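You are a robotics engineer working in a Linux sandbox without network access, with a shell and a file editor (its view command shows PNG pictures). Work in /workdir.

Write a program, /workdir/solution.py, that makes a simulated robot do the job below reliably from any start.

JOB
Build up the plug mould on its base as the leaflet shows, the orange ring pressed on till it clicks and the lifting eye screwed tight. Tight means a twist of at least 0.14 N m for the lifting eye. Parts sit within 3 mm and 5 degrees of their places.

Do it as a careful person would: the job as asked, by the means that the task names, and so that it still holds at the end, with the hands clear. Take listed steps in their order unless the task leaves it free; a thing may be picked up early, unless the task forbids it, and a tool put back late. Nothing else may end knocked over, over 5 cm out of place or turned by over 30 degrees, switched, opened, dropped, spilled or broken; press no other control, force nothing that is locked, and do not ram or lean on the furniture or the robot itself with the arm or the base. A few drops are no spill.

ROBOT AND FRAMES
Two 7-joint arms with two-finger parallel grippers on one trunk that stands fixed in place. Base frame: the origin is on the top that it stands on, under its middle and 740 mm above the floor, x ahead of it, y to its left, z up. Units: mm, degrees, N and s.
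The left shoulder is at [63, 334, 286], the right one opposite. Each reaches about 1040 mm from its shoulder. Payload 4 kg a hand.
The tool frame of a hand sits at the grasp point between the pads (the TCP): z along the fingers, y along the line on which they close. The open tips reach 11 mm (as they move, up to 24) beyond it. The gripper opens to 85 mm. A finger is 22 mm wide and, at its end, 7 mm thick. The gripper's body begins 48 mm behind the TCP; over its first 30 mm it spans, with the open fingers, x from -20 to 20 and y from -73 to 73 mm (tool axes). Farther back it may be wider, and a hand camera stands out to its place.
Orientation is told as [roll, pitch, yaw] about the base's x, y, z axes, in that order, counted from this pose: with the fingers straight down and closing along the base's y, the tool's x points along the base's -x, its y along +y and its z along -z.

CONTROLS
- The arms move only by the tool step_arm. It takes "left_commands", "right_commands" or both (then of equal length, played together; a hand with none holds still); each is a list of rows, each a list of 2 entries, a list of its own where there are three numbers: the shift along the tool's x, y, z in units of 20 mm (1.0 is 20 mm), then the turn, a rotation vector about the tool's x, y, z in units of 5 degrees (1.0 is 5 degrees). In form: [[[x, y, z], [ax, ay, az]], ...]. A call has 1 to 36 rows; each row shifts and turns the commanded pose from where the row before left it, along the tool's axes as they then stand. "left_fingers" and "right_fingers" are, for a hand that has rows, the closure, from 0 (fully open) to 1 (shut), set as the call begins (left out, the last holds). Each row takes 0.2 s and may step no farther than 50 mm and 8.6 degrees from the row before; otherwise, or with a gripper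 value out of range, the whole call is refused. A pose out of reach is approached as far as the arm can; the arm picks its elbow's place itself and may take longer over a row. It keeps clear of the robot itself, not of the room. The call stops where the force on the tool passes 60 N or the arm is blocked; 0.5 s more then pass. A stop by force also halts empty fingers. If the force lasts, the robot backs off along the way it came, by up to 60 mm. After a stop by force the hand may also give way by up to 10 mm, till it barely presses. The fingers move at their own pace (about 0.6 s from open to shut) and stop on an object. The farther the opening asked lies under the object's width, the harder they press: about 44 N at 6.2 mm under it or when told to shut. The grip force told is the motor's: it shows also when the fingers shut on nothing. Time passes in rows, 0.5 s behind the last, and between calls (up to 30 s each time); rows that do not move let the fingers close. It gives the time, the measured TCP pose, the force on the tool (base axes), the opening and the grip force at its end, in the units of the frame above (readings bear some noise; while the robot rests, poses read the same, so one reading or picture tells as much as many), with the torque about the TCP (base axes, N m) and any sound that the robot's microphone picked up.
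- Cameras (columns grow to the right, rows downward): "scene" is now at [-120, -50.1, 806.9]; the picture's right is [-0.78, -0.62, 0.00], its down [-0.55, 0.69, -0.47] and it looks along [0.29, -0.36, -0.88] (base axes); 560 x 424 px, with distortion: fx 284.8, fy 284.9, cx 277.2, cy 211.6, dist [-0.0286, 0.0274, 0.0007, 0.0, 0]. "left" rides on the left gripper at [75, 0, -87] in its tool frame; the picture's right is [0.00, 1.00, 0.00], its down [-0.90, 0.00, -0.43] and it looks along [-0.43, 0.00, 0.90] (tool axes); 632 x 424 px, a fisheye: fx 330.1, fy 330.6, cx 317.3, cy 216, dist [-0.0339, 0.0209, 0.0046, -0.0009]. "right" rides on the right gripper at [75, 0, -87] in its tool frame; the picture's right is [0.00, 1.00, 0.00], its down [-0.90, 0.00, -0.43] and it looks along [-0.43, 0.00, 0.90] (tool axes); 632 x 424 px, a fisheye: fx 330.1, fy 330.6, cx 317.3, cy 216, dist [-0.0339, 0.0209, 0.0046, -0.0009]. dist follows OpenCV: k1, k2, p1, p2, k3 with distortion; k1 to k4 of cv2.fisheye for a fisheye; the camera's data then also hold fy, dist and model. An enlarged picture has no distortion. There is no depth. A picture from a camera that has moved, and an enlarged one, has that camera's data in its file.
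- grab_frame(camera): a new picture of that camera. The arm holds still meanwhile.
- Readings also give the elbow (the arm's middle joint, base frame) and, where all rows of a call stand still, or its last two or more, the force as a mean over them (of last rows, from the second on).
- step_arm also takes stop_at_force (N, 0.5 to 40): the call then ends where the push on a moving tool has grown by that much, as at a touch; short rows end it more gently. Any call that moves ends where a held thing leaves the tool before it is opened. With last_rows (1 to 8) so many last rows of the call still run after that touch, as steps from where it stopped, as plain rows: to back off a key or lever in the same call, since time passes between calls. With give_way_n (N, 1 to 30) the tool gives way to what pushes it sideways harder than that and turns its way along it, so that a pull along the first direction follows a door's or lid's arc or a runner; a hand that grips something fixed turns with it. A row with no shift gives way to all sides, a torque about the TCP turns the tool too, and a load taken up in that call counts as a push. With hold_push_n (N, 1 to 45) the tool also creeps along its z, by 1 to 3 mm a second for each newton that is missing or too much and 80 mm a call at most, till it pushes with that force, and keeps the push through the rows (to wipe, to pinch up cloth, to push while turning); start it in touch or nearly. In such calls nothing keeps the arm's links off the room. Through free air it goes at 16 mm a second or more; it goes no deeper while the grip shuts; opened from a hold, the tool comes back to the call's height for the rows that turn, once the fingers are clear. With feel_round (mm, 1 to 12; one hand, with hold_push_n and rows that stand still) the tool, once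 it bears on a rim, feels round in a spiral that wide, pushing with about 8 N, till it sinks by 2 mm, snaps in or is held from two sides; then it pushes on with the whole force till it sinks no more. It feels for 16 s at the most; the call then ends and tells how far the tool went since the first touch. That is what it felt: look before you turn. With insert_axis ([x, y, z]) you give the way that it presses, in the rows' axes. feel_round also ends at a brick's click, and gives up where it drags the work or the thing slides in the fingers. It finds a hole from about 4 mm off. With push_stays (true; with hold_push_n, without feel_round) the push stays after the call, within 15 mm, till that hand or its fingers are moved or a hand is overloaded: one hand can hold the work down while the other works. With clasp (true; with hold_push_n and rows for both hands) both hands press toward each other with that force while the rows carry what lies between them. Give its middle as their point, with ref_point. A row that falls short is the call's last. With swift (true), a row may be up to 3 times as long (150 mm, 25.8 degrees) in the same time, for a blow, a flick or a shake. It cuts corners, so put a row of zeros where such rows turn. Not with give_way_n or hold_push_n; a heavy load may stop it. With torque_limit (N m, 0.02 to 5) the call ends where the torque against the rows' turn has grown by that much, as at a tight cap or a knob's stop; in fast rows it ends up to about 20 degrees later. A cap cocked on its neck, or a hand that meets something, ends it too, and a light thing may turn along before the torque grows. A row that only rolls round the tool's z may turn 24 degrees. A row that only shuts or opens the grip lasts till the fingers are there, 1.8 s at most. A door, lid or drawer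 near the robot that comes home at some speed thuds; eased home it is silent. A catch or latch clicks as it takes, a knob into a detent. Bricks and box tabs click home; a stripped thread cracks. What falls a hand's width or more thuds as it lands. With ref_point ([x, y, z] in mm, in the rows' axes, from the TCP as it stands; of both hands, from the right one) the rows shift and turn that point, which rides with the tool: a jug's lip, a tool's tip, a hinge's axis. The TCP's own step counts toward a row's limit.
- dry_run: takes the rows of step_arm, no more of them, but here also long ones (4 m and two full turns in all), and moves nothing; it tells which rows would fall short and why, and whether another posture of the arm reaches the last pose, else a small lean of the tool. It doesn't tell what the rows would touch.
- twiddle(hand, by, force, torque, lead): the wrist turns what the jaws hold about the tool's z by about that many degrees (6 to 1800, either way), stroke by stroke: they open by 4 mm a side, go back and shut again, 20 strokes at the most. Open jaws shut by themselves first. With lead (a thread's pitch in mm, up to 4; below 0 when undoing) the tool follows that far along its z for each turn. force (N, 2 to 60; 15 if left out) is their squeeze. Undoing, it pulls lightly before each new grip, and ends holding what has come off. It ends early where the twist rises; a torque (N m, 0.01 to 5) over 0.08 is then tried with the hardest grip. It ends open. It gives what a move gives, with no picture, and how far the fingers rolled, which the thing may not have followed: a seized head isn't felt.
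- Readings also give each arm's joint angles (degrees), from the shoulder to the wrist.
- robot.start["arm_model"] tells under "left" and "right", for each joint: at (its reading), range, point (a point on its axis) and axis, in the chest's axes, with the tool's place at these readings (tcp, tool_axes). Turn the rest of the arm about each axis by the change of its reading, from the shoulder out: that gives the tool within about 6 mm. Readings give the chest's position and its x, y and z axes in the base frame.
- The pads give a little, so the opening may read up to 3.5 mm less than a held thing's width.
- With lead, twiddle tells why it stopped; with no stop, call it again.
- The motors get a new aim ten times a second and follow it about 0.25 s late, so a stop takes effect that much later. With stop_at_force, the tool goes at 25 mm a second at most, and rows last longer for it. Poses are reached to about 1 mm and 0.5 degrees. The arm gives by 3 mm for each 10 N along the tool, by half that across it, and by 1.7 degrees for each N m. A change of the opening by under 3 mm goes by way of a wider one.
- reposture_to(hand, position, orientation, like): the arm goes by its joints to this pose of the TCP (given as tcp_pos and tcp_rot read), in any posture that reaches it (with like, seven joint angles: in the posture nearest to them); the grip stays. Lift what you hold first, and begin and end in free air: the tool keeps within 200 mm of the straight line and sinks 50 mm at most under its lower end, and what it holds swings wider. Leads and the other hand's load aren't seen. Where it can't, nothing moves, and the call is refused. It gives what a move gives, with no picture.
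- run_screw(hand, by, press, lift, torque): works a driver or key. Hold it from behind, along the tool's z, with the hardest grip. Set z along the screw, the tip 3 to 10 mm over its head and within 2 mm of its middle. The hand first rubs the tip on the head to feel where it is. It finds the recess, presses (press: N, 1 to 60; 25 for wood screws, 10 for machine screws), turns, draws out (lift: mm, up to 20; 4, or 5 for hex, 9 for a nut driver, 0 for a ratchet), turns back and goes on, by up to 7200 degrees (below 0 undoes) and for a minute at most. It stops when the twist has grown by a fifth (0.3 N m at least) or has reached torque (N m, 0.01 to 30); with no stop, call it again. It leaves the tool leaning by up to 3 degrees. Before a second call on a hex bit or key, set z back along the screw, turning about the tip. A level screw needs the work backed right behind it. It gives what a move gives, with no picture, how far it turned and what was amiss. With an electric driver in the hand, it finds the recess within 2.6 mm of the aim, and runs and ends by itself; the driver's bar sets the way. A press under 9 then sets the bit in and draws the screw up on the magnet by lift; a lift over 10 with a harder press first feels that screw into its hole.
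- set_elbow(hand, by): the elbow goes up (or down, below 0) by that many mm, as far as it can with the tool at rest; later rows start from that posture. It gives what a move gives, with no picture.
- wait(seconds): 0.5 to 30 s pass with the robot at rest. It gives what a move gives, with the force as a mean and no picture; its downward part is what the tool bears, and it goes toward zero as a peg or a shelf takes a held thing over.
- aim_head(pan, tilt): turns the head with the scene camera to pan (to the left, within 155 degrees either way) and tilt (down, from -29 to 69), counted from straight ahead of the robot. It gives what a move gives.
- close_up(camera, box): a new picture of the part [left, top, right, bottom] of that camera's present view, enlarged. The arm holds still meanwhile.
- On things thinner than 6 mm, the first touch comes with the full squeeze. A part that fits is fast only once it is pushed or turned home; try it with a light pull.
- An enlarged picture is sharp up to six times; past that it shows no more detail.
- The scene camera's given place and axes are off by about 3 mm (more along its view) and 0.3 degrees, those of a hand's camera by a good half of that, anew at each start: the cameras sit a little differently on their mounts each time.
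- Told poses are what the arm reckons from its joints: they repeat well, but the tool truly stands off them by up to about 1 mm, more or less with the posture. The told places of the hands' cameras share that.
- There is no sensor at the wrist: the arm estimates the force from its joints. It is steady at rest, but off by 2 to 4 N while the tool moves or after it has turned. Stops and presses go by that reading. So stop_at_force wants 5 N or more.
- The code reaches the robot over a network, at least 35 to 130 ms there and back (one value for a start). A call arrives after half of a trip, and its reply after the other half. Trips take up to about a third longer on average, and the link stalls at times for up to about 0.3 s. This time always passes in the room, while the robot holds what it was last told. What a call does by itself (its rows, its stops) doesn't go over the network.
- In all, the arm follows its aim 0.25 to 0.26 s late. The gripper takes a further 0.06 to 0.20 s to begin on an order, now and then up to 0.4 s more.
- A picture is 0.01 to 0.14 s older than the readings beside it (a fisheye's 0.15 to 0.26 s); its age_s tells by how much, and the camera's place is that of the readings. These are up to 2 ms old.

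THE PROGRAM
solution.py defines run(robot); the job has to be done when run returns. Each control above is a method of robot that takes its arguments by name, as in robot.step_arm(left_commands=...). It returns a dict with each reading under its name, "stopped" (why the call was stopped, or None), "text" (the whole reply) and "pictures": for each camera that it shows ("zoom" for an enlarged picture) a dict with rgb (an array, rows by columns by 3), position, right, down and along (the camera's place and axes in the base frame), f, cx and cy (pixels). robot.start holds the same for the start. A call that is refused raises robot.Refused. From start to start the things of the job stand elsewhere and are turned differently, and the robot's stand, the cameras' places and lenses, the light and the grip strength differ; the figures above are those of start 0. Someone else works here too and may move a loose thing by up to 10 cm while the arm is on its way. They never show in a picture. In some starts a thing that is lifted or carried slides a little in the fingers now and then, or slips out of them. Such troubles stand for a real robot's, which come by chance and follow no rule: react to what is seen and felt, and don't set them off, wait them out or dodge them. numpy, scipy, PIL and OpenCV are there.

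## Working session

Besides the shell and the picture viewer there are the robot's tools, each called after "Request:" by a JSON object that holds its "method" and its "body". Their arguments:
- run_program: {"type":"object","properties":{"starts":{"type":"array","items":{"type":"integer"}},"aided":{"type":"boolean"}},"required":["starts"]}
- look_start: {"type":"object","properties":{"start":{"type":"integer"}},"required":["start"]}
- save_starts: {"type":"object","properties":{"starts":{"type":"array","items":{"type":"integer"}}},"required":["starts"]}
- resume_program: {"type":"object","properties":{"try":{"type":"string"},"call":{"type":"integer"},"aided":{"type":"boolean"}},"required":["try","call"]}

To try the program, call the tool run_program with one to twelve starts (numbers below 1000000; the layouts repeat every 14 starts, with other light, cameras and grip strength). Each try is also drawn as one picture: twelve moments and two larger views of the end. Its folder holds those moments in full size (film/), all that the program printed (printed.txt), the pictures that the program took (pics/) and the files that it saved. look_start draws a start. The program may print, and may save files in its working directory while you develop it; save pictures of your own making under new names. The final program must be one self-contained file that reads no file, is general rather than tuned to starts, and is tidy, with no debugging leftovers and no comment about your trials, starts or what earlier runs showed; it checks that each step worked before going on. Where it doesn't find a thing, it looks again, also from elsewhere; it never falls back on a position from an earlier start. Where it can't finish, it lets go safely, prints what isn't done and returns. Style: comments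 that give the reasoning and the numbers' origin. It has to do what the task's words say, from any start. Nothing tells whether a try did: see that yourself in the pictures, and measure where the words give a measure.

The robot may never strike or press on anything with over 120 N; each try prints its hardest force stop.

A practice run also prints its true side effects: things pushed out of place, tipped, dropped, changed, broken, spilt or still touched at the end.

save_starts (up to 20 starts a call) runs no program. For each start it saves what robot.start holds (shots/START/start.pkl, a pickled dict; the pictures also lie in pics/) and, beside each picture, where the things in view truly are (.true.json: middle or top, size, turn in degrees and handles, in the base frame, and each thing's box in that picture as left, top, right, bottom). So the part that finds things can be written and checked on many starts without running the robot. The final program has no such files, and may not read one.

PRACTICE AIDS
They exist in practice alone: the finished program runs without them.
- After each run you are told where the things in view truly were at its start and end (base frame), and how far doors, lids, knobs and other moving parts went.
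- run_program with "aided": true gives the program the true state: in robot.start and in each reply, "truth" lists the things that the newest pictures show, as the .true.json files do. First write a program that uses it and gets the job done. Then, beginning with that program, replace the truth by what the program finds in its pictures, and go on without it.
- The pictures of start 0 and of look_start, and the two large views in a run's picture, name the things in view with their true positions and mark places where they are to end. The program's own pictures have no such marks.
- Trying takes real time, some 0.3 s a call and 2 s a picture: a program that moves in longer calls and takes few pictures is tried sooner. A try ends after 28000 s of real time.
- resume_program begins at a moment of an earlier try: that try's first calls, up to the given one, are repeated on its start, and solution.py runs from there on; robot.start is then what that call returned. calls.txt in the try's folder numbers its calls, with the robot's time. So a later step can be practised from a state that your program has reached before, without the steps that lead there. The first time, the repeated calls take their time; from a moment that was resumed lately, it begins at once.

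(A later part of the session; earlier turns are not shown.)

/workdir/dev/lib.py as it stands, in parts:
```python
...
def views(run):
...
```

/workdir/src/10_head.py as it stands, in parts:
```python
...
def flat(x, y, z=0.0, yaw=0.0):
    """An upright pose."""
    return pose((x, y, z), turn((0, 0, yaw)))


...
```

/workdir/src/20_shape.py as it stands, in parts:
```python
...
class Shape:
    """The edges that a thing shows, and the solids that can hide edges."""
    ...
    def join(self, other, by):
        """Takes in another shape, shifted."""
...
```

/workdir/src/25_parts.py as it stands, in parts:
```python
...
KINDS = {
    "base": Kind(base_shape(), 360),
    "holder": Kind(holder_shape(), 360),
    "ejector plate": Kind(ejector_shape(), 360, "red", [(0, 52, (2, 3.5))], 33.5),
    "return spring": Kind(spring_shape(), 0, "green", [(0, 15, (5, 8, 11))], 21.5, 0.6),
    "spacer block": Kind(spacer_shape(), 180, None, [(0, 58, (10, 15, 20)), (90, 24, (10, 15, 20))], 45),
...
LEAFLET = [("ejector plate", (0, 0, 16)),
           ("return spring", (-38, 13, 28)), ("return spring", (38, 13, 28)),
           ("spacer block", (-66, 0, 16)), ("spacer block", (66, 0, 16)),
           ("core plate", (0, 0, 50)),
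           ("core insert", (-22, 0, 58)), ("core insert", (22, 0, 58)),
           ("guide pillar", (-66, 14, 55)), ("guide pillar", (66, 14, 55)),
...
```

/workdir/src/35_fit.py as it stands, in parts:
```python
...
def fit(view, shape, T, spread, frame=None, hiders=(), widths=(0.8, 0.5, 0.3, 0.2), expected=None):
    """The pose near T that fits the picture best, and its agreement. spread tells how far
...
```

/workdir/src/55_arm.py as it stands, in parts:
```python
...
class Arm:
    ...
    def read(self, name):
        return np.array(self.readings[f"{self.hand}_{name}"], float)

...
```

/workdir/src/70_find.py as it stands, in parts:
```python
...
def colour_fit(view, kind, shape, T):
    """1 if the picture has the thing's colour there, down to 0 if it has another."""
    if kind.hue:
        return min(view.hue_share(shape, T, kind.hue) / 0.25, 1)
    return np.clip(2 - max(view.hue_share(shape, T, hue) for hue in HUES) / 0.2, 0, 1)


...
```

```bash
cd /workdir && cat src/80_job.py src/90_debug.py
```

```text
# ---------------------------------------------------------------- the job

PITCH = 1.25   # of the eye's M8 thread
THREAD = 7.5   # how far over its place the eye stands when its thread takes
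TIGHT = 0.14   # N m, as the task asks


class Job(Bench):
    """Takes the parts one by one and puts them on the mould."""

    def __init__(self, robot):
        super().__init__(robot)
        self.load = None
        self.shunned = []  # plans that have not worked out

    # ---- choosing a way

    def stations(self, part):
        """Free places where a part can wait for another grasp, the nearest first: the host,
        and the part's poses there for twelve turns about its axis."""
        turns = spins(30)
        if part.kind.stands:
            ground, points = self.ground(part), envelope(part.shape, np.eye(4), 12)
            spots = np.array([self.mould.T @ flat(x, y) @ turns
                              for x in range(-300, 331, 45) for y in range(-135, 200, 45)])
            inland = (apply(inverse(self.mould.T), (spots[..., :3, :3] @ points.T + spots[..., :3, 3:])
                            .swapaxes(2, 3))[..., 1].min(2) > FRONT + 20)
            free = inland & np.array([ground.above(ground.body, row, points * (1, 1, 0)) > -1 for row in spots])
            middle = (part.T[:2, 3] + self.mould.T[:2, 3]) / 2
            order = np.argsort(norm(spots[:, 0, :2, 3] - middle))
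            return None, [spots[n][free[n]] for n in order if free[n].any()]
        height = dict(RACK)[part.name][2]
        taken = [place[:2, 3] for other, place in self.racked.items() if other is not part]
        return self.holder, [flat(x, y, height) @ turns for x, y in SOCKETS
                             if all(norm(spot - (x, y)) > 1 for spot in taken)]

    def plan(self, part, seat):
        """The best way to bring a part to its seat, or else to a station on the way."""
        kind, ground = part.kind, self.ground(part)
        options, own = list(grasps(kind)), spins(kind.period)
        take = hold_costs(self.arms, options, part.T @ own, APPROACH, ground, self.ground())
        for old in self.shunned:
            if old.part is part:
                take[self.arms.index(old.arm), [apart(old.grasp, o[0])[1] < 10 for o in options]] += 1.5
        if kind.threaded:  # it goes in at any turn, and needs room for half a turn clockwise
            places = pose(seat) @ spins(0)
            put = hold_costs(self.arms, options, self.mould.T @ places, SWEEP, ground)
            put = np.max([np.roll(put, n, 2) for n in range(len(places) // 2 + 1)], 0)
        else:
            places = pose(seat) @ own
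            put = hold_costs(self.arms, options, self.mould.T @ places, RELEASE, ground)
        grasping = np.array([cost for _, _, cost in options])
        first, last = take.min(2) + grasping, put.min(2) + grasping

        def best(costs, host, places, extra=0):
            a, g, p = np.unravel_index((first[..., None] + costs).argmin(), costs.shape)
            return Plan(first[a, g] + costs[a, g, p] + extra, part, self.arms[a], options[g][1],
                        options[g][0], own[take[a, g].argmin()], host, places[p])

        plan = best(put, self.mould, places)
        useful = np.isfinite(first).any(0) | np.isfinite(last).any(0)
        if plan.cost > 3.5 and np.isfinite(first).any() and np.isfinite(last).any():
            host, spots = self.stations(part)
            for count, places in enumerate(spots):
                via = np.full((*first.shape, len(places)), np.inf)
                via[:, useful] = hold_costs(self.arms, list(itertools.compress(options, useful)),
                                            host.T @ places if host else places, APPROACH, ground)
                onward = (via + last[..., None]).min((0, 1))
                onward = np.array([min(cost for cost, other in zip(onward, places)
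                                       if kind.alike(place, other)) for place in places])
                plan = min(plan, best(via + onward, host, places, 1.0), key=lambda p: p.cost)
                if plan.cost < 2 + count / 6:
                    break
        return plan

    # ---- taking and putting

    def pick(self, plan):
        """Takes a part; tells whether it was where it was thought to be."""
        arm, part = plan.arm, plan.part
        take = part.T @ plan.spin @ plan.grasp
        high = hover(take, plan.width, part.shape.corners(part.T)[:, 2].max())
        aloft = arm.aloft(high)
        cost, joints = arm.strain(np.array([aloft, high, take]), self.ground(part))
        self.travel(arm, aloft, joints[cost.sum(1).argmin(), 0])
        if not arm.reaches(high, take):
            raise Trouble(f"the {part.name} is out of reach that way")
        arm.move(high)

        view = arm.look(around(part.shape, part.T, 14))
        T, score = measure(view, part.kind, part.shape, part.T, self.solids(part), 5)
        note("seen", part.name, T, "moved", T[:3, 3] - part.T[:3, 3], score, true_off(part, T))  # DEBUG
        show("seen " + part.name, view, [(part.shape, T)])  # DEBUG
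        # A plate that has been pushed along its length still matches by half.
        if score < (0.35 if part.confirmed else 0.65):
            self.find_again(part)
            return False
        part.T = levelled(T, part.T)
        take = raised(part.T, np.clip(T[2, 3] - part.T[2, 3], -1.5, 1.5)) @ plan.spin @ plan.grasp
        arm.move(raised(take, high[2, 3] - take[2, 3] - 12), gap=plan.width + APPROACH)
        if arm.feel(take, force=12):
            raise Trouble(f"the fingers touched something beside the {part.name}")
        arm.grip(0)
        note("grip", arm.gap, arm.read("contact_force"), apart(arm.tool, take))  # DEBUG
        if not plan.width - 4.5 < arm.gap < plan.width + 1.5:
            raise Trouble(f"the fingers did not close on the {part.name}")
        # The pads centre the part between them; along them it stays as it lay.
        slip = (inverse(arm.tool) @ take)[:3, 3] * (1, 0, 1)
        self.load = Load(arm, part, plan.width, pose(slip) @ inverse(plan.grasp))
        self.racked.pop(part, None)
        part.confirmed = False
        arm.move(raised(arm.tool, 25), stride=8)
        return True

    def sight(self, arm, host, place, part, T):
        """The pose of the host as this arm's camera and readings have it near a place, seen
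        past a part at T; and the picture."""
        seat, hiders = place[:3, 3], [(part.shape, T)]
        _, points, _, _, _ = arm.view(arm.lens).edges(host.shape, host.T, hiders)
        frame = apply(host.T, points[norm(points - seat) < 100])
        view = arm.look(frame if self.load else np.vstack([frame, around(part.shape, T, 10)]))
        found, score = seek(view, host.shape, host.T, (4, 4, 2, 0, 0, 0), (1.3, 1.3, 2, 1, 1, 1),
                            (2, 2, 1, 0.25, 0.25, 0.5), host.T @ pose(seat), hiders)
        note(host.name, apply(found, seat) - apply(host.T, seat), turn_of(inverse(host.T) @ found), score)  # DEBUG
        show(host.name, view, [(host.shape, found)])  # DEBUG
        return found if score > 0.35 else host.T, view

    def insert(self, host, place):
        """Brings the load home onto a place; tells its pose there."""
        load, arm, kind = self.load, self.load.arm, self.load.part.kind
        ground = self.ground(load.part)
        outlook = load.outlook(host, place, ground)
        load.carry(outlook, ground)
        for attempt in range(3):
            load.measure()
            goal = self.sight(arm, host, place, load.part, load.T)[0] @ place
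            over = raised(load.tool_for(goal), (kind.entry if host is self.mould else 14) + 4)
            arm.move(raised(over, max(arm.tool[2, 3] - over[2, 3], 0)), over, stride=20)
            # A part that has slid deep into the fingers falls the last bit along its guides.
            short = THREAD if kind.threaded and host is self.mould else np.clip(
                -ground.room(load.tool_for(goal)[None], load.width)[0][0], 0, kind.entry / 2)
            left = load.lower(raised(goal, short), 5 if kind.threaded else 1.5)
            if left > 2 and attempt:
                load.feel_round()
                left = load.lower(raised(goal, short))
            T, score, eye = load.seen([(host.shape, goal @ inverse(place))])
            middle = (0, 0, kind.height / 2)
            slid = norm(np.cross(apply(T, middle) - apply(load.T, middle), unit(apply(T, middle) - eye)))
            note("home", left, short, slid)  # DEBUG
            # Well onto its guides, a part finds the rest of its way when it is let go.
            if left + slid < (3 if kind.threaded else max(3, 0.4 * kind.entry)):
                return goal
            arm.move(raised(arm.tool, outlook[2, 3] - arm.tool[2, 3]), outlook, stride=8)
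        raise Trouble(f"the {load.part.name} does not go home")

    def set_down(self, host, place):
        """Leaves the load at a station."""
        load, part = self.load, self.load.part
        if host:
            self.insert(host, place)
            self.racked[part] = place
        else:
            load.carry(raised(load.tool_for(place), 25), self.ground(part))
            load.measure()
            load.arm.move(raised(load.tool_for(place), 8))
            load.lower(place)
        part.T, self.load = host.T @ place if host else place, None
        load.release()

    def check(self, arm, part, place):
        """Looks whether a part is on its place. If it is stuck above, that becomes its pose."""
        goal = self.mould.T @ place
        mould, view = self.sight(arm, self.mould, place, part, goal)
        reach = part.kind.entry / 2
        T, score = seek(view, part.shape, raised(mould @ place, reach), (0, 0, reach + 2, 0, 0, 0), (1,) * 6,
                        (0.3, 0.3, 30, 0.5, 0.5, 0.5), mould @ place, [(self.mould.shape, mould)])
        high = T[2, 3] - (mould @ place)[2, 3]
        note("placed", part.name, T[:3, 3] - (mould @ place)[:3, 3], tilt_of(inverse(mould) @ T), score, true_off(part, goal))  # DEBUG
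        show("placed " + part.name, view, [(part.shape, T)])  # DEBUG
        part.T = raised(goal, high) if score > 0.45 else None
        return score > 0.45 and high < 3

    # ---- the ring and the eye

    def click(self, goal):
        """Pushes the held ring on till it is heard to snap."""
        load = self.load
        for beyond in (4, 8):
            if "snap" not in load.arm.sounds:
                load.arm.feel(raised(load.tool_for(goal), -beyond), force=4 * beyond, stride=1)
        if "snap" not in load.arm.sounds:
            raise Trouble("the ring has not clicked")

    def stroke(self, axis, stride):
        """Turns the held eye by half a turn about axis, lets go, and tells whether it is tight.
        The wrist's torque reading drifts by 0.35 N m over such a turn, so the twist is taken
        from how the reading falls as the fingers open."""
        arm, wide = self.load.arm, self.load.width + SWEEP
        start, turned = inverse(axis) @ arm.tool, 0

        def way(first, last):
            return [axis @ flat(0, 0, -PITCH * a / 360, -a) @ start for a in np.linspace(first, last, 13)[1:]]

        for _ in range(4):
            stopped = arm.play(arm.rows(way(turned, 180), 30, stride), torque_limit=0.45)
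            turned = 90 + wrap(-yaw_of(inverse(axis) @ arm.tool @ inverse(start)) - 90)
            if stopped:  # the arm has eased off; against the seat, 4 degrees give some 0.4 N m
                arm.play(arm.rows(way(turned, turned + 4)[-1:], 30, stride) + [STILL])
                turned += 4
            twist = arm.read("torque")[2]
            note("stroke", turned, bool(stopped), arm.read("torque"), arm.read("contact_force"), arm.gap, arm.joints)  # DEBUG
            arm.grip(wide)
            twist -= arm.read("torque")[2]
            note("twist", twist)  # DEBUG
            if twist > 2 * TIGHT or turned > 170:
                return twist > 2 * TIGHT
            arm.grip(0)
        raise Trouble("the eye does not turn")

    def screw(self, goal, grasp):
        """Screws the eye in by half turns; after each it looks the same to the fingers."""
        load, arm, part = self.load, self.load.arm, self.load.part
        high = THREAD
        for _ in range(20):
            tight = self.stroke(goal, 8 if high > 2 else 5)
            self.load = None
            guess = raised(goal, high - PITCH / 2) @ flat(0, 0, 0, yaw_of(inverse(goal) @ load.T))
            view = arm.look(around(part.shape, guess, 15))
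            T, score = seek(view, part.shape, guess, (2, 2, 2, 0, 0, 15), (1, 1, 1, 1, 1, 3),
                            (0.7, 0.7, 2, 0.3, 0.3, 10))
            note("eye", T[:3, 3] - goal[:3, 3], yaw_of(inverse(goal) @ T), tilt_of(T), score, true_off(part, goal))  # DEBUG
            show("eye", view, [(part.shape, T)])  # DEBUG
            if score < 0.5:
                raise Trouble("the eye is not in its hole")
            high = T[2, 3] - goal[2, 3]
            if tight:
                if high > 2.5:
                    raise Trouble("the eye has jammed in its thread")
                return
            arm.move(*(raised(goal, high) @ flat(0, 0, 0, a) @ grasp for a in range(-165, 1, 15)), turning=8)
            arm.grip(0)
            self.load = load
            load.hold = inverse(grasp)
        raise Trouble("the eye does not get tight")

    # ---- one step of the leaflet

    def attempt(self, name, seat):
        """One go at a step; tells whether the part is on."""
        plans = [self.plan(part, seat) for part in self.parts if part.name == name and part.T is not None]
        if not plans:
            self.search(self.overview(), 340, [part for part in self.parts if part.name == name])
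            return False
        plan = min(plans, key=lambda plan: plan.cost)
        log_plan(self, plan)  # DEBUG
        if not np.isfinite(plan.cost):
            raise Trouble(f"no way was found to fetch the {name}")
        self.shunned.append(plan)
        if not self.pick(plan):
            self.shunned.pop()
            return False
        part, arm, load = plan.part, plan.arm, self.load
        if plan.host is not self.mould:
            self.set_down(plan.host, plan.place)
            self.shunned.clear()
            return False
        arm.sounds = ""
        goal = self.insert(self.mould, plan.place)
        if name == "locating ring":
            self.click(goal)
        if part.kind.threaded:
            self.screw(goal, plan.grasp)
            load.arm.move(hover(arm.tool, load.width, goal[2, 3] + part.kind.height), stride=12)
        else:
            part.T, self.load = goal, None
            load.release()
            if not self.check(arm, part, plan.place):
                raise Trouble(f"the {name} is not on its place")
        self.parts.remove(part)
        self.mould.shape.join(part.shape, seat)
        return True

    def find_again(self, part, near=None):
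        """Searches where a part was, and then all over the bench."""
        thing = self.holder if part in self.racked else part
        was, thing.T = part.T, None
        self.search([(was[:3, 3] if near is None else near) * (1, 1, 0), *self.overview()], 340, [thing])
        part.confirmed = part.T is not None and norm(part.T[:3, 3] - was[:3, 3]) < 4

    def recover(self):
        """Frees the hands after a trouble."""
        load = self.load
        if load and load.lost:
            self.load = None
            load.arm.grip(OPEN)
            if STOP_AT_DROP: raise SystemExit  # DEBUG
            self.find_again(load.part, load.T[:3, 3])
        elif load:
            arm, ground = load.arm, self.ground(load.part)
            host, spots = self.stations(load.part)
            places = np.concatenate(spots)
            costs = hold_costs([arm], [(inverse(load.hold), load.width, 0)],
                               host.T @ places if host else places, RELEASE, ground)[0, 0]
            self.set_down(host, places[(costs + np.arange(len(places)) / 200).argmin()])
        for arm in self.arms:
            if arm.tool[2, 3] < ALOFT - 5:
                arm.grip(min(arm.gap + 4, OPEN))
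                arm.rise()

    def fit_on(self, name, seat):
        for _ in range(8):
            try:
                self.recover()
                if self.attempt(name, np.array(seat, float)):
                    return
            except Trouble as trouble:
                print(f"Trying again: {trouble}")
                note("TROUBLE", trouble)  # DEBUG
        raise Trouble(f"the {name} could not be put on")


def run(robot):
    job = Job(robot)
    try:
        if job.mould.T is None:
            job.survey()
        for name, seat in LEAFLET[job.done:LAST]:
            checkpoint(job)  # DEBUG
            job.fit_on(name, seat)
            job.done += 1
        checkpoint(job)  # DEBUG
        job.recover()
    except Trouble as trouble:
        print(f"Not done: {trouble}")


# ---------------------------------------------------------------- development only
import pickle, time, os
RESUME = None
LAST = 14
STOP_AT_DROP = True
COUNT = {"calls": 0, "pics": 0, "t0": time.time()}


def text_of(v):
    if isinstance(v, np.ndarray) and v.shape == (4, 4):
        return "<%.1f %.1f %.1f yaw %.1f tilt %.1f>" % (*v[:3, 3], yaw_of(v), tilt_of(v))
    if isinstance(v, np.ndarray) and not v.ndim:
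        v = float(v)
    if isinstance(v, (np.ndarray, list, tuple)):
        return "[" + " ".join(text_of(x) for x in v) + "]"
    if isinstance(v, (float, np.floating)):
        return "%.2f" % v
    return str(v)


def note(*values):
    line = "#%d " % COUNT["calls"] + " ".join(text_of(v) for v in values)
    with open("log.txt", "a") as f:
        f.write(line + "\n")


def log_call(arm, control, arguments, reply):
    COUNT["calls"] += 1
    COUNT["truth"] = reply.get("truth")
    extra = [l for l in reply.get("text", "").split("\n")
             if not l.startswith(("left_", "right_", "left joints", "right joints", "chest", "head", "t:")) and l.strip()]
    if control in ("close_up", "grab_frame") or "every row is in reach" in reply.get("text", ""):
        extra = []
    if extra or reply.get("stopped"):
        note("  !", control, arm.hand, (" | ".join(extra) or reply.get("stopped")).replace("the force on the tool changed by as much as was asked; the commanded pose now lies on the row's line, as far along as the tool got", "TOUCH"))
    with open("moves.txt", "a") as f:
        f.write("#%d %.0fs t=%s %s %s %s\n" % (COUNT["calls"], time.time() - COUNT["t0"], arm.readings["t"], control, arm.hand, text_of(
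            [arm.read(k) for k in ("tcp_pos", "tcp_rot", "contact_force", "joint angles")] + [arm.gap])))


def true_off(part, T):
    things = COUNT.get("truth") or []
    things = things.get("things", []) if isinstance(things, dict) else things
    middle = apply(T, (0, 0, part.kind.height / 2))
    near = sorted((t for t in things if t["name"] == part.name), key=lambda t: norm(np.array(t["centre"]) - middle))
    return "TRUE %s tilt %s (%.0f)" % (text_of(np.array(near[0]["centre"]) - middle), near[0].get("tilt"), tilt_of(T)) if near else ""


def log_swing(bench, arm, joints):
    ground = bench.ground()
    tools, elbow, wrist = arm.linkage.forward(np.linspace(arm.joints, joints, 15))
    room = min(min(r.min() for r in ground.room(tools, OPEN)), ground.over(ground.limbs, wrist).min() - 50)
    if room < 60:
        note("swing room", float(room))


def log_plan(job, plan):
    take, put = plan.part.T @ plan.spin @ plan.grasp, (plan.host.T if plan.host else np.eye(4)) @ plan.place @ plan.grasp
    note("PLAN", plan.part.name, "to", plan.host.name if plan.host else "bench", plan.place, plan.arm.hand, "cost", float(plan.cost), "width", plan.width,
         "tilt %.0f" % np.degrees(np.arcsin(plan.grasp[2, 0])), "z %.1f" % plan.grasp[2, 3],
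         "yaw %.0f>%.0f" % (yaw_of(take @ pose(rot=DOWN)), yaw_of(put @ pose(rot=DOWN))))


def show(name, view, items, *more):
    COUNT["pics"] += 1
    image = view.rgb.astype(np.uint8).copy()
    for shape, T in items:
        for u, v in view.edges(shape, T)[2]:
            cv2.circle(image, (int(u * 16), int(v * 16)), 12, (255, 0, 255), -1, cv2.LINE_AA, 4)
    cv2.putText(image, "%d %s" % (COUNT["calls"], name), (5, 22), 0, 0.8, (255, 255, 0), 2)
    cv2.imwrite("v%04d_%s.jpg" % (COUNT["calls"], name.replace(" ", "_")), image[:, :, ::-1])
    with open("views.pkl", "ab") as f:
        state = dict(view.__dict__, rgb=cv2.imencode(".png", view.rgb.astype(np.uint8))[1], _slopes={}, truth=COUNT.get("truth"), hiders=[(s.__dict__, T) for s, T in view.hiders])
        pickle.dump((COUNT["calls"], name, state, [T for _, T in items] + list(more)), f)


def checkpoint(job):
    def plain(thing):
        return thing.name, thing.T, job.racked.get(thing)
    state = dict(calls=COUNT["calls"], done=job.done, mould=job.mould.T, holder=job.holder.T, calibrated=job.calibrated,
                 parts=[plain(p) for p in job.parts], arms=[(a.mount, a.rest, a.lens) for a in job.arms],
                 readings={k: v for k, v in job.arms[0].readings.items() if k != "pictures"})
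    pickle.dump(state, open("state%02d.pkl" % job.done, "wb"))
    note("CHECKPOINT", job.done, "t", job.arms[0].readings["t"], "real %.0f" % (time.time() - COUNT["t0"]))


def restore(robot, state):
    class Start:
        start = dict(state["readings"], pictures={"left": state["arms"][0][2], "right": state["arms"][1][2]})
    job = Job(Start)
    for arm, (mount, rest, _) in zip(job.arms, state["arms"]):
        arm.robot, arm.mount, arm.rest = robot, mount, rest
    job.done, job.mould.T, job.holder.T, job.calibrated = state["done"], state["mould"], state["holder"], state["calibrated"]
    job.parts, job.racked = [], {}
    for name, T, place in state["parts"]:
        job.parts.append(Thing(name))
        job.parts[-1].T = T
        if place is not None:
            job.racked[job.parts[-1]] = place if np.ndim(place) == 2 else pose(place)
    for name, seat in LEAFLET[:job.done]:
        job.mould.shape.join(KINDS[name].shape, np.array(seat, float))
    COUNT["calls"] = state["calls"]
    job.arms[0].readings.update({k: v for k, v in robot.start.items() if k != "pictures"})
    return job


def resumed(robot):
    if RESUME:
        import base64, zlib
        return restore(robot, pickle.loads(zlib.decompress(base64.b64decode(RESUME))))
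```

```bash
cd /workdir && for s in 14 15 16 19 23 24 25; do echo "== $s"; awk '/CHECKPOINT 12/{f=1} f' runs/025_start$s/log.txt | grep -E "heard|snap|twist|TROUBLE|placed|PLAN| eye " | grep -v "held\|seen" | cut -c1-170 | awk '/twist/{printf "%s ", $3; next} /^#[0-9]+ eye/{last=$0; next} {print} END{print ""; print last}'; done
```

```text
== 14
#297 PLAN locating ring to base <0.0 0.0 90.0 yaw -30.0 tilt 0.0> left cost 0.26 width 42 tilt 16 z 26.4 yaw -0>60
#313   ! step_arm left heard: snap
#319 placed locating ring [0.10 -0.01 0.54] 0.11 0.98 TRUE [0.15 -1.09 0.50] tilt 0 (0)
#320 PLAN lifting eye to base <46.0 0.0 79.0 yaw 150.0 tilt 0.0> left cost 1.45 width 8 tilt 0 z 48.2 yaw 99>-120
0.07 0.05 -0.08 -0.11 0.05 0.07 0.03 -0.06 0.01 0.02 0.02 0.39 
#399 eye [0.41 0.28 -0.88] -179.10 0.09 0.92 TRUE [0.12 -0.49 0.40] tilt 0 (1)
== 15
#306 PLAN locating ring to base <0.0 0.0 90.0 yaw -30.0 tilt 0.0> left cost 0.27 width 42 tilt 16 z 26.4 yaw -0>60
#320   ! step_arm left heard: snap
#326 placed locating ring [-0.09 0.15 0.70] 0.24 0.97 TRUE [0.77 -0.75 0.50] tilt 0 (0)
#327 PLAN lifting eye to base <46.0 0.0 79.0 yaw 150.0 tilt 0.0> left cost 1.51 width 8 tilt 0 z 48.2 yaw 86>-120
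-0.02 -0.09 0.02 -0.04 0.06 0.04 0.07 -0.08 0.03 0.00 -0.05 0.24 0.61 
#414 eye [0.24 -0.34 -1.44] -1.33 0.24 0.83 TRUE [0.22 0.44 -0.69] tilt 0 (0)
== 16
#293 PLAN locating ring to base <0.0 0.0 90.0 yaw -30.0 tilt 0.0> left cost 0.27 width 42 tilt 16 z 26.4 yaw -150>60
#307   ! step_arm left heard: snap
#313 placed locating ring [-0.20 -0.13 0.89] 0.40 0.97 TRUE [0.67 -0.43 0.50] tilt 0 (0)
#314 PLAN lifting eye to base <46.0 0.0 79.0 yaw 150.0 tilt 0.0> left cost 1.86 width 8 tilt 0 z 48.2 yaw 63>-120
0.01 0.03 -0.02 0.05 0.05 0.04 -0.10 0.14 0.01 0.03 0.03 0.27 0.95 
#400 eye [0.23 0.52 -1.29] -1.17 0.17 0.86 TRUE [0.69 0.75 -0.25] tilt 0 (1)
== 19
#288 PLAN locating ring to base <0.0 0.0 90.0 yaw 0.0 tilt 0.0> left cost 0.05 width 42 tilt 8 z 25.5 yaw -0>90
#302   ! step_arm left heard: snap
#308 placed locating ring [-0.09 0.07 0.25] 0.10 0.97 TRUE [-0.42 -0.90 0.50] tilt 0 (0)
#309 PLAN lifting eye to base <46.0 0.0 79.0 yaw 75.0 tilt 0.0> left cost 0.55 width 8 tilt 0 z 48.2 yaw 99>165
0.03 -0.07 0.04 0.01 -0.21 -0.07 0.03 0.04 0.05 -0.09 0.05 0.28 1.20 
#393 eye [0.45 0.29 -0.31] -1.23 0.37 0.82 TRUE [0.52 0.19 0.21] tilt 0 (0)
== 23
#273 PLAN locating ring to base <0.0 0.0 90.0 yaw 0.0 tilt 0.0> right cost 0.00 width 42 tilt 0 z 24.2 yaw -0>135
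#288   ! step_arm right heard: snap
#294 placed locating ring [-0.09 -0.01 0.25] 0.16 0.98 TRUE [0.38 0.37 0.50] tilt 0 (0)
#295 PLAN lifting eye to base <46.0 0.0 79.0 yaw 105.0 tilt 0.0> right cost 0.53 width 8 tilt -16 z 50.3 yaw 149>-120
-0.01 0.02 0.04 -0.04 0.09 -0.03 -0.03 0.01 0.04 -0.03 0.05 0.32 
#372 eye [0.08 1.57 -0.36] -179.24 0.09 0.85 TRUE [0.20 0.59 0.92] tilt 0 (0)
== 24
#282 PLAN locating ring to base <0.0 0.0 90.0 yaw 0.0 tilt 0.0> left cost 0.03 width 42 tilt 0 z 24.2 yaw 15>90
#296   ! step_arm left heard: snap
#301 placed locating ring [-0.15 0.07 0.12] 0.32 0.96 TRUE [0.67 -1.04 0.50] tilt 0 (0)
#302 PLAN lifting eye to base <46.0 0.0 79.0 yaw 90.0 tilt 0.0> left cost 4.32 width 8 tilt 44 z 49.0 yaw -66>-180
#312 TROUBLE reposture_to was refused: it found no way there; nothing moved
#316 TROUBLE the lifting eye sits askew in the fingers
#329 PLAN lifting eye to base <46.0 0.0 79.0 yaw 75.0 tilt 0.0> left cost 0.05 width 8 tilt 0 z 48.2 yaw -6>165
0.04 -0.07 -0.05 -0.04 0.10 -0.10 -0.18 -0.17 0.01 -0.20 0.03 0.44 
#408 eye [0.89 -0.14 -0.24] -179.35 0.14 0.86 TRUE [0.28 0.47 1.37] tilt 0 (0)
== 25
#290 PLAN locating ring to base <0.0 0.0 90.0 yaw -30.0 tilt 0.0> left cost 0.48 width 42 tilt 16 z 26.4 yaw -120>60
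#306   ! step_arm left heard: snap
#312 placed locating ring [-0.20 -0.03 1.05] 0.33 0.97 TRUE [0.60 -0.06 0.50] tilt 0 (0)
#313 PLAN lifting eye to holder <60.0 -30.0 7.0 yaw 90.0 tilt 0.0> left cost 3.98 width 8 tilt 0 z 48.2 yaw 90>-180
#333 PLAN lifting eye to base <46.0 0.0 79.0 yaw -15.0 tilt 0.0> right cost 2.93 width 8 tilt 30 z 50.4 yaw 0>75
0.06 0.06 -0.08 0.08 0.02 0.02 0.17 0.04 -0.07 0.25 -0.03 -0.03 0.14 0.06 0.05 0.32 
#428 eye [-0.34 -0.43 -0.93] -179.35 0.44 0.86 TRUE [-0.81 -0.17 0.09] tilt 0 (1)
```

```bash
cd /workdir && for s in $(seq 14 25); do echo "== $s $(grep -c TROUBLE runs/025_start$s/log.txt) $(grep CHECKPOINT runs/025_start$s/log.txt | tail -1)"; grep TROUBLE runs/025_start$s/log.txt | cut -c1-160; done; ls runs/025_start14 | grep -v "^v0\|^v1\|state"; cat dev/ed.py dev/lib.py dev/t_base.py
```

```text
== 14 1 #400 CHECKPOINT 14 t 831.40 real 2907
#189 TROUBLE the core insert is not on its place
== 15 0 #416 CHECKPOINT 14 t 889.70 real 3094
== 16 0 #401 CHECKPOINT 14 t 877.50 real 2929
== 17 1 #150 CHECKPOINT 6 t 278.60 real 937
#162 TROUBLE the part has slipped out of the fingers
== 18 9 #213 CHECKPOINT 7 t 408.20 real 1179
#66 TROUBLE the return spring is not on its place
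#235 TROUBLE the core insert is not on its place
#243 TROUBLE the fingers did not close on the core insert
#245 TROUBLE the part has slipped out of the fingers
#257 TROUBLE the fingers did not close on the core insert
#269 TROUBLE the fingers did not close on the core insert
#271 TROUBLE the part has slipped out of the fingers
#282 TROUBLE the fingers did not close on the core insert
#283 TROUBLE the part has slipped out of the fingers
== 19 1 #394 CHECKPOINT 14 t 861.30 real 2963
#68 TROUBLE reposture_to was refused: it found no way there; nothing moved
== 20 6 #167 CHECKPOINT 7 t 302.50 real 949
#175 TROUBLE the fingers did not close on the core insert
#206 TROUBLE the core insert is not on its place
#215 TROUBLE the part has slipped out of the fingers
#225 TROUBLE the fingers did not close on the core insert
#236 TROUBLE the fingers did not close on the core insert
#237 TROUBLE the part has slipped out of the fingers
== 21 1 #19 CHECKPOINT 0 t 41.40 real 216
#29 TROUBLE the part has slipped out of the fingers
== 22 0 
== 23 0 #374 CHECKPOINT 14 t 767.30 real 2945
== 24 2 #409 CHECKPOINT 14 t 878.90 real 3107
#312 TROUBLE reposture_to was refused: it found no way there; nothing moved
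#316 TROUBLE the lifting eye sits askew in the fingers
== 25 0 #429 CHECKPOINT 14 t 897.70 real 3016
calls.txt
film
film.png
log.txt
moves.txt
pics
printed.txt
solution.py
views.pkl
def sub(f,a,b,n=1):
    s=open('/workdir/src/'+f).read(); assert s.count(a)>=1,(f,a); assert n==0 or s.count(a)==n,(f,a,s.count(a)); open('/workdir/src/'+f,'w').write(s.replace(a,b))
def cut(f,a,b,new):
    "replace from the start of a up to the start of b"
    s=open('/workdir/src/'+f).read(); assert s.count(a)==1,(f,a,s.count(a)); i=s.index(a); j=s.index(b,i+1) if b else len(s); open('/workdir/src/'+f,'w').write(s[:i]+new+s[j:])
import sys,glob,pickle,os
os.environ['OMP_NUM_THREADS']='1'
exec(open('/workdir/solution.py').read())
def views(run):
    run=sorted(glob.glob('/workdir/runs/%s*'%run))[-1]; out={}
    with open(run+'/views.pkl','rb') as f:
        while True:
            try: n,name,st,Ts=pickle.load(f)
            except EOFError: break
            v=View.__new__(View); v.__dict__.update(st); v.rgb=cv2.imdecode(st['rgb'],1).astype(np.float32); hs=[]
            for d,T in st['hiders']:
                sh=Shape(); sh.__dict__.update(d); hs.append((sh,T))
            v.hiders=hs; v.tool=hs[0][1] if hs else None; out[n,name]=(v,Ts)
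    return out
def over(v,items):
    im=v.rgb.astype(np.uint8).copy()
    for sh,T in items:
        for u,w in v.edges(sh,T)[2]: cv2.circle(im,(int(u*16),int(w*16)),12,(255,0,255),-1,cv2.LINE_AA,4)
    return im
def sheet(ims,n=2,size=632):
    ims=[cv2.resize(i,None,fx=size/max(i.shape[:2]),fy=size/max(i.shape[:2]),interpolation=cv2.INTER_AREA) for i in ims]
    ims=[np.pad(i,((0,size-i.shape[0]),(0,size-i.shape[1]),(0,0))) for i in ims]
    while len(ims)%n and len(ims)>n: ims.append(ims[0]*0)
    cv2.imwrite('/workdir/pics/sheet.png',np.vstack([np.hstack(ims[i:i+n]) for i in range(0,len(ims),n)])[:,:,::-1])
exec(open('/workdir/dev/lib.py').read())
BASE={0:(222,-402,90),3:(272,-352,90),5:(272,-352,90),6:(512,-339,135.2),8:(222,-302,90),9:(512,-339,135.2),10:(272,-252,90),13:(222,-302,90)}
sh=KINDS['base'].shape
for s in range(14,26):
    b=BASE.get(s%14,BASE[0]); Tt=flat(b[0],b[1],0,b[2]); V=views('025_start%d'%s)
    n0=int(open('/workdir/runs/025_start%d/log.txt'%s).read().split(' CHECKPOINT 0')[0].split('#')[-1]) if s!=22 else 99
    for (n,name),(v,Ts) in V.items():
        if name=='search' and n<n0:
            c=apply(Tt,skin(Shape().box((-118,-42,0),(118,42,61)),30)); vis=(v.contains(v.project(c))&~v.hidden(c)).mean()
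            if vis<.5: continue
            T,sc=fit(v,sh,Tt,(10,10,1.5,.2,.2,10),widths=(2.5,1.5,1,.7))
            S=sightings(v,KINDS['base'],sh,[])
            print(s,n,'vis %.2f true %.2f off %.1f'%(vis,sc,norm(T[:3,3]-Tt[:3,3])),[('%.2f'%a,'%.0f'%norm(b[:3,3]-Tt[:3,3]),'%.0f'%wrap(yaw_of(b)-yaw_of(Tt))) for a,b in S[:3]],'cam',text_of(v.camera[:3,3]-Tt[:3,3]))
for s in range(14):
    st=pickle.load(open(f'/workdir/shots/{s}/start.pkl','rb')); h=st['pictures']['scene']; e,a=np.array(h['position']),np.array(h['along']); g=e-a*e[2]/a[2]; b=BASE.get(s,BASE[0])
    print(s,'gaze-base',np.round(g[:2]-b[:2]),'right-base',np.round(np.array(st['right_tcp_pos'])[:2]-b[:2]),end=';  ')
```

```bash
cd /workdir && for s in 14 23 25 24; do echo "== $s"; awk '/CHECKPOINT 13/{f=1} f' runs/025_start$s/log.txt | grep -E "stroke|twist| eye \[|!" | cut -c1-200 | tail -14; done; cat runs/025_start14/printed.txt; tail -5 runs/025_start14/calls.txt
```

```text
== 14
#374 twist -0.06
#375 eye [0.41 0.07 0.78] 179.97 0.13 0.90 TRUE [0.12 -0.49 2.40] tilt 0 (1)
#379 stroke 179.80 False [-0.01 0.02 0.03] [-0.60 0.20 0.20] 8.00 [78.60 68.90 13.80 21.00 -13.10 91.00 46.20]
#380 twist 0.01
#381 eye [0.78 1.15 1.00] 179.90 0.20 0.90 TRUE [0.12 0.51 2.40] tilt 0 (1)
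#385 stroke 179.89 False [-0.06 -0.43 -0.06] [-1.00 0.80 1.40] 8.00 [78.80 69.50 15.50 19.70 -14.60 92.10 46.50]
#386 twist 0.02
#387 eye [-0.08 0.14 0.38] -179.82 0.08 0.90 TRUE [-0.88 -0.49 1.40] tilt 0 (1)
#391 stroke 180.10 False [-0.03 -0.05 0.03] [-1.00 0.70 0.40] 8.00 [78.20 68.90 11.60 21.00 -11.20 90.90 46.00]
#392 twist 0.02
#393 eye [0.33 1.68 0.14] -179.83 0.20 0.90 TRUE [0.12 1.51 0.40] tilt 0 (1)
#397 stroke 179.60 False [-0.01 -0.49 0.09] [1.90 2.30 2.50] 8.00 [78.20 68.50 11.40 22.00 -11.00 90.10 46.00]
#398 twist 0.39
#399 eye [0.41 0.28 -0.88] -179.10 0.09 0.92 TRUE [0.12 -0.49 0.40] tilt 0 (1)
== 23
#348 twist 0.01
#349 eye [0.85 1.02 2.18] 179.71 0.16 0.87 TRUE [0.20 0.59 2.92] tilt 0 (0)
#352 stroke 179.74 False [-0.11 0.42 -0.01] [3.40 0.30 -0.80] 8.10 [3.80 24.90 16.30 115.60 -35.40 40.50 -81.60]
#353 twist 0.04
#354 eye [0.12 0.88 1.54] -179.58 0.17 0.88 TRUE [0.20 -0.41 2.92] tilt 0 (0)
#358 stroke 179.76 False [-0.08 0.14 0.04] [0.20 0.40 -0.80] 8.10 [3.40 25.00 15.80 115.50 -35.30 40.50 -82.00]
#359 twist -0.03
#360 eye [0.27 1.44 0.39] -179.87 0.23 0.86 TRUE [0.20 0.59 1.92] tilt 0 (0)
#364 stroke 179.99 False [-0.33 -0.13 0.12] [-1.00 2.20 -0.30] 8.10 [4.40 25.40 17.50 115.10 -35.60 41.30 -81.90]
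#365 twist 0.05
#366 eye [0.39 -0.86 -0.72] 179.69 0.31 0.89 TRUE [0.20 -1.41 0.92] tilt 0 (0)
#370 stroke 179.82 False [-0.23 -0.12 0.16] [-3.20 -3.30 0.00] 8.10 [4.10 25.40 16.90 115.40 -35.80 40.90 -81.30]
#371 twist 0.32
#372 eye [0.08 1.57 -0.36] -179.24 0.09 0.85 TRUE [0.20 0.59 0.92] tilt 0 (0)
== 25
#405 stroke 83.45 True [-0.12 0.21 0.28] [-3.70 0.30 -2.40] 8.00 [-52.90 44.50 -66.30 123.80 28.90 71.40 136.20]
#406 twist -0.03
#408 stroke 179.79 False [0.28 0.26 0.29] [0.70 -0.30 0.40] 8.00 [-102.00 29.20 -61.90 141.70 -1.30 38.70 116.10]
#409 twist 0.14
#410 eye [-0.18 0.55 1.09] -179.79 0.54 0.86 TRUE [-0.81 0.83 2.09] tilt 0 (1)
#414 stroke 179.81 False [0.27 0.11 0.09] [0.40 1.40 0.40] 8.00 [-102.70 29.30 -62.80 142.00 -0.70 38.30 115.50]
#415 twist 0.06
#416 eye [-0.44 -0.67 0.50] 180.00 0.45 0.83 TRUE [-0.81 -0.17 1.09] tilt 0 (1)
#420 stroke 180.14 False [0.18 -0.18 -0.09] [-2.30 -0.60 -1.30] 8.00 [-103.60 30.20 -63.10 142.30 -0.20 37.80 115.40]
#421 twist 0.05
#422 eye [-0.30 0.66 -0.41] 179.83 0.42 0.86 TRUE [-0.81 0.83 0.09] tilt 0 (1)
#426 stroke 179.94 False [0.18 0.01 0.21] [-2.70 1.20 0.30] 8.00 [-103.40 30.20 -63.40 142.20 0.10 37.90 114.90]
#427 twist 0.32
#428 eye [-0.34 -0.43 -0.93] -179.35 0.44 0.86 TRUE [-0.81 -0.17 0.09] tilt 0 (1)
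== 24
#383 twist -0.17
#384 eye [0.63 0.95 1.60] 179.78 0.19 0.87 TRUE [0.28 0.47 3.37] tilt 0 (0)
#388 stroke 179.90 False [0.60 0.27 0.09] [0.40 -4.10 -2.40] 8.10 [65.70 45.10 -5.30 72.70 4.70 62.00 123.30]
#389 twist 0.01
#390 eye [0.59 -0.58 1.54] 179.93 0.21 0.88 TRUE [0.28 -0.53 3.37] tilt 0 (0)
#394 stroke 180.00 False [0.46 0.30 0.10] [0.60 -1.90 -1.00] 8.10 [65.90 45.60 -5.20 71.60 4.90 63.30 123.30]
#395 twist -0.20
#396 eye [0.91 -0.33 0.93] 179.84 0.23 0.89 TRUE [0.28 -0.53 2.37] tilt 0 (0)
#400 stroke 179.90 False [0.16 0.15 0.10] [0.80 -1.10 -1.00] 8.10 [65.80 45.60 -5.10 71.90 4.30 63.00 123.60]
#401 twist 0.03
#402 eye [-0.53 0.54 0.24] -179.93 0.24 0.87 TRUE [-1.72 0.47 1.37] tilt 0 (0)
#406 stroke 179.70 False [0.11 0.13 0.39] [-3.80 1.60 0.80] 8.10 [65.20 45.50 -5.50 72.30 4.10 62.60 123.70]
#407 twist 0.44
#408 eye [0.89 -0.14 -0.24] -179.35 0.14 0.86 TRUE [0.28 0.47 1.37] tilt 0 (0)
Trying again: the core insert is not on its place
398 829.1 s step_arm
399 829.1 s close_up
400 831.4 s step_arm
401 832.6 s step_arm
402 833.9 s step_arm
```

```bash
cd /workdir && cat > dev/t_check.py <<'EOF'
exec(open('/workdir/dev/lib.py').read())
res=collections.defaultdict(list)
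for s in range(14,26):
    V=views('025_start%d'%s); keys=list(V)
    log=open('/workdir/runs/025_start%d/log.txt'%s).read()
    import re
    cps=[(int(a),int(b)) for a,b in re.findall(r'#(\d+) CHECKPOINT (\d+)',log)]
    plans=[(int(m[0]),np.array([float(x) for x in m[1:]])) for m in re.findall(r'#(\d+) PLAN [a-z ]+ to base <(\S+) (\S+) (\S+) yaw (\S+)',log)]
    for (n,name),(v,Ts) in V.items():
        if not name.startswith('placed'): continue
        done=max(b for a,b in cps if a<n); sh=Shape().join(KINDS['base'].shape,np.zeros(3))
        for nm,seat in LEAFLET[:done]: sh.join(KINDS[nm].shape,np.array(seat,float))
        mould=V[n,'base'][1][0]; p=[q for a,q in plans if a<n][-1]; goal=mould@flat(*p); kind=KINDS[name[7:]]
        T,sc=fit(v,kind.shape,goal,(0.5,0.5,1,0.5,0.5,0.5),goal,[(sh,mould)])
        col=colour_fit(v,kind,kind.shape,T)
        # absent: the last view of the base before the insertion
        m=[k for k in keys if k[1]=='base' and k[0]<n][-1]; v0=V[m][0]; m0=V[m][1][0]
        held=V[[k for k in keys if k[1].startswith('held') and k[0]<m[0]][-1]][1][0]
        T0,sc0=fit(v0,kind.shape,m0@flat(*p),(0.5,0.5,1,0.5,0.5,0.5),m0@flat(*p),[(sh,m0),(kind.shape,held)])
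        res[name[7:]].append((sc,col,sc0,colour_fit(v0,kind,kind.shape,T0),T[2,3]-goal[2,3]))
for k,r in res.items():
    r=np.array(r); print(k,len(r),'present',np.round(np.sort(r[:,0])[:4],2),'col',np.round(np.sort(r[:,1])[:2],2),'absent',np.round(np.sort(r[:,2]*r[:,3])[-4:],2),'dz',np.round([r[:,4].min(),r[:,4].max()],1))
EOF
time python3 dev/t_check.py; grep -h " home " runs/025_start*/log.txt | awk '{print $3,$4,$5}' | sort -n | awk '{a[NR]=$0} END{for(i=1;i<=NR;i+=8)print a[i]; for(i=NR-14;i<=NR;i++)print a[i]}'
```

```text
ejector plate 10 present [0.81 0.83 0.84 0.85] col [1. 1.] absent [0.08 0.1  0.1  0.11] dz [0.2 0.6]
return spring 21 present [0.72 0.73 0.75 0.76] col [0.85 0.95] absent [0.22 0.28 0.35 0.51] dz [-1.4  2.2]
spacer block 20 present [0.86 0.89 0.9  0.91] col [1. 1.] absent [0.06 0.07 0.07 0.14] dz [-1.1  0.4]
core plate 10 present [0.76 0.78 0.79 0.79] col [1. 1.] absent [0.05 0.05 0.11 0.21] dz [-1.7 -0.1]
core insert 19 present [0.68 0.78 0.79 0.8 ] col [1. 1.] absent [0.54 0.71 0.75 0.82] dz [0.  1.8]
guide pillar 14 present [0.61 0.64 0.69 0.7 ] col [1. 1.] absent [0.45 0.66 0.72 0.72] dz [-0.7  0.8]
cavity plate 7 present [0.92 0.92 0.93 0.94] col [1. 1.] absent [0.08 0.13 0.17 0.18] dz [-1.  1.]
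sprue bush 7 present [0.85 0.89 0.95 0.95] col [0.87 1.  ] absent [ 0. -0.  0.  0.] dz [-0.3  0.5]
locating ring 7 present [0.96 0.97 0.97 0.97] col [1. 1.] absent [0.   0.01 0.01 0.1 ] dz [0.1 0.9]
-5.67 0.00 0.27
-1.61 10.69 0.00
-0.94 0.00 0.00
-0.68 10.75 0.00
-0.40 0.00 0.11
-0.31 0.00 0.00
-0.14 0.00 0.13
-0.07 0.00 0.02
0.00 0.00 0.13
0.07 0.00 0.05
0.14 0.00 0.03
0.23 0.00 0.30
0.33 0.00 0.05
0.45 0.00 0.05
0.73 0.00 0.07
1.09 0.00 0.07
0.57 0.00 0.05
0.57 0.00 0.05
0.71 0.00 0.01
0.73 0.00 0.07
0.74 0.00 0.06
0.85 0.00 0.00
0.90 0.00 0.07
0.96 0.00 0.05
1.04 0.00 0.81
1.06 0.00 0.05
1.08 0.00 0.03
1.09 0.00 0.07
1.10 0.00 0.01
1.16 0.00 0.00
1.45 0.00 0.01
real	0m46.112s
user	0m39.643s
sys	0m3.445s
```

```bash
cd /workdir && for s in 17 21; do echo "== $s"; tail -7 runs/025_start$s/log.txt | cut -c1-260; tail -6 runs/025_start$s/moves.txt | cut -c1-200; done; cat shots/0/pics/*right*.true.json | head -c 1500
```

```text
== 17
#150 placed core plate [0.25 0.40 -0.04] 0.68 0.84 TRUE [-1.00 -0.45 0.00] tilt 0 (0)
#150 CHECKPOINT 6 t 278.60 real 937
#151 PLAN core insert to base <-22.0 0.0 58.0 yaw 15.0 tilt 0.0> left cost 0.09 width 16 tilt 8 z 38.0 yaw 0>105
#156 seen core insert <299.8 -171.8 0.9 yaw 0.0 tilt 0.0> moved [0.78 -0.99 0.87] 0.94 TRUE [0.19 -0.20 -0.87] tilt 0 (0)
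#159 grip 16.00 [-0.40 -0.60 -0.50] [0.37 0.26]
#162   ! step_arm left stopped in row 7 (left hand): the held thing left the tool; the commanded pose is now the measured one
#162 TROUBLE the part has slipped out of the fingers
#158 968s t=298.2 step_arm left [[301.70 -171.80 39.00] [0.30 8.00 0.20] [-0.90 -0.70 -0.90] [58.50 52.50 -3.50 76.40 -5.10 55.40 122.10] 27.60]
#159 971s t=299.6 step_arm left [[301.70 -171.80 39.20] [0.20 8.00 0.20] [-0.40 -0.60 -0.50] [58.50 52.50 -3.50 76.40 -5.10 55.40 122.10] 16.00]
#160 973s t=301.2 step_arm left [[302.00 -171.80 64.40] [0.20 8.00 0.20] [-1.40 -1.00 -1.30] [58.30 50.40 -3.80 75.50 -4.70 58.40 121.60] 16.00]
#161 975s t=301.2 dry_run left [[302.00 -171.80 64.40] [0.20 8.00 0.20] [-1.40 -1.00 -1.30] [58.30 50.40 -3.80 75.50 -4.70 58.40 121.60] 16.00]
#162 979s t=303.9 step_arm left [[297.60 -199.90 127.10] [0.00 8.20 14.20] [-0.80 0.50 0.60] [61.50 47.10 -0.10 69.20 -8.60 66.00 107.90] 0.00]
#163 982s t=305.6 step_arm left [[297.80 -199.90 127.10] [0.10 8.10 14.20] [-1.00 1.00 0.40] [61.50 47.10 -0.10 69.20 -8.50 66.10 107.90] 84.80]
== 21
#19 spot cavity plate <70.5 -586.0 1.0 yaw 76.4 tilt 0.3> 0.86 [0.91 0.58]
#19 CHECKPOINT 0 t 41.40 real 216
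#19 PLAN ejector plate to base <0.0 0.0 16.0 yaw 0.0 tilt 0.0> right cost 2.48 width 52 tilt 30 z 25.3 yaw -76>-90
#23 seen ejector plate <384.0 -617.9 1.6 yaw 103.7 tilt 0.2> moved [0.57 -0.06 1.61] 0.93 TRUE [-0.09 -0.19 -1.11] tilt 0 (0)
#26 grip 52.00 [0.60 -0.60 0.00] [1.88 0.39]
#29   ! step_arm right stopped in row 28 (right hand): the held thing left the tool; the commanded pose is now the measured one
#29 TROUBLE the part has slipped out of the fingers
#25 274s t=65.1 step_arm right [[386.40 -623.70 28.40] [0.10 29.80 -76.40] [-0.20 0.00 -0.70] [-61.20 58.40 -19.60 78.10 2.40 71.60 149.00] 64.00]
#26 281s t=66.6 step_arm right [[386.40 -623.70 28.40] [0.40 30.00 -76.30] [0.60 -0.60 0.00] [-61.40 58.50 -19.70 78.10 2.30 71.60 149.20] 52.00]
#27 289s t=68.2 step_arm right [[385.90 -623.90 52.90] [0.50 30.10 -76.20] [0.60 -0.70 -1.40] [-61.80 56.20 -20.30 77.80 1.90 74.20 148.90] 52.00]
#28 292s t=68.2 dry_run right [[385.90 -623.90 52.90] [0.50 30.10 -76.20] [0.60 -0.70 -1.40] [-61.80 56.20 -20.30 77.80 1.90 74.20 148.90] 52.00]
#29 309s t=75.0 step_arm right [[221.80 -442.10 110.80] [-0.50 29.90 -90.50] [-0.20 0.20 -1.40] [-76.30 28.00 -23.00 129.20 -8.60 49.70 150.10] 0.00]
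#30 314s t=76.6 step_arm right [[221.80 -442.20 110.70] [-0.50 29.90 -90.50] [-0.80 0.20 -1.80] [-76.30 28.00 -23.00 129.20 -8.60 49.70 150.10] 85.20]
{"time_s": 0.0, "things": [{"name": "ejector plate", "centre": [338.0, -541.0, 32.0], "size": [100.0, 52.0, 63.0], "yaw": 55.0, "tilt": 0, "foot_top_z": [0.0, 63.0], "box": [189, 15, 297, 110]}, {"name": "core plate", "centre": [211.0, -620.0, 9.0], "size": [156.0, 58.0, 18.0], "yaw": 102.0, "tilt": 0, "foot_top_z": [0.0, 18.0], "box": [95, -84, 256, 22]}, {"name": "cavity plate", "centre": [68.0, -572.0, 11.0], "size": [156.0, 58.0, 22.0], "yaw": 111.0, "tilt": 0, "foot_top_z": [0.0, 22.0], "box": [124, -158, 295, -81]}, {"name": "return spring", "centre": [100.0, -242.0, 29.0], "size": [15.0, 15.0, 22.0], "yaw": 99.0, "tilt": 0, "foot_top_z": [18.0, 40.0], "box": [490, -122, 527, -92]}, {"name": "spacer block", "centre": [371.0, -227.0, 17.0], "size": [24.0, 58.0, 34.0], "yaw": 97.0, "tilt": 0, "foot_top_z": [0.0, 34.0], "box": [492, 76, 536, 135]}, {"name": "core insert", "centre": [224.0, -222.0, 11.0], "size": [24.0, 24.0, 22.0], "yaw": 118.0, "tilt": 0, "foot_top_z": [0.0, 22.0], "box": [503, -24, 535, 6]}, {"name": "guide pillar", "centre": [159.0, -233.0, 21.0], "size": [12.0, 12.0, 34.0], "yaw": 99.0, "tilt": 0, "foot_top_z": [4.0, 38.0], "box": [502, -76, 533, -50]}, {"name": "return spring", "centre": [91.0, -183.0, 29.0], "size": [15.0, 15.0, 22.0], "yaw": 99.0, "tilt": 0, "foot_top_z": [18.0, 40.0], "box": [527, -116, 568, -81]}, {"name": "spacer block", "centre": [334.0, -173.0, 17.0], "size": [24.0, 58.0, 34.0], "yaw": 113.0, "tilt": 0, "foot_top_z": [0.0, 34.0
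```

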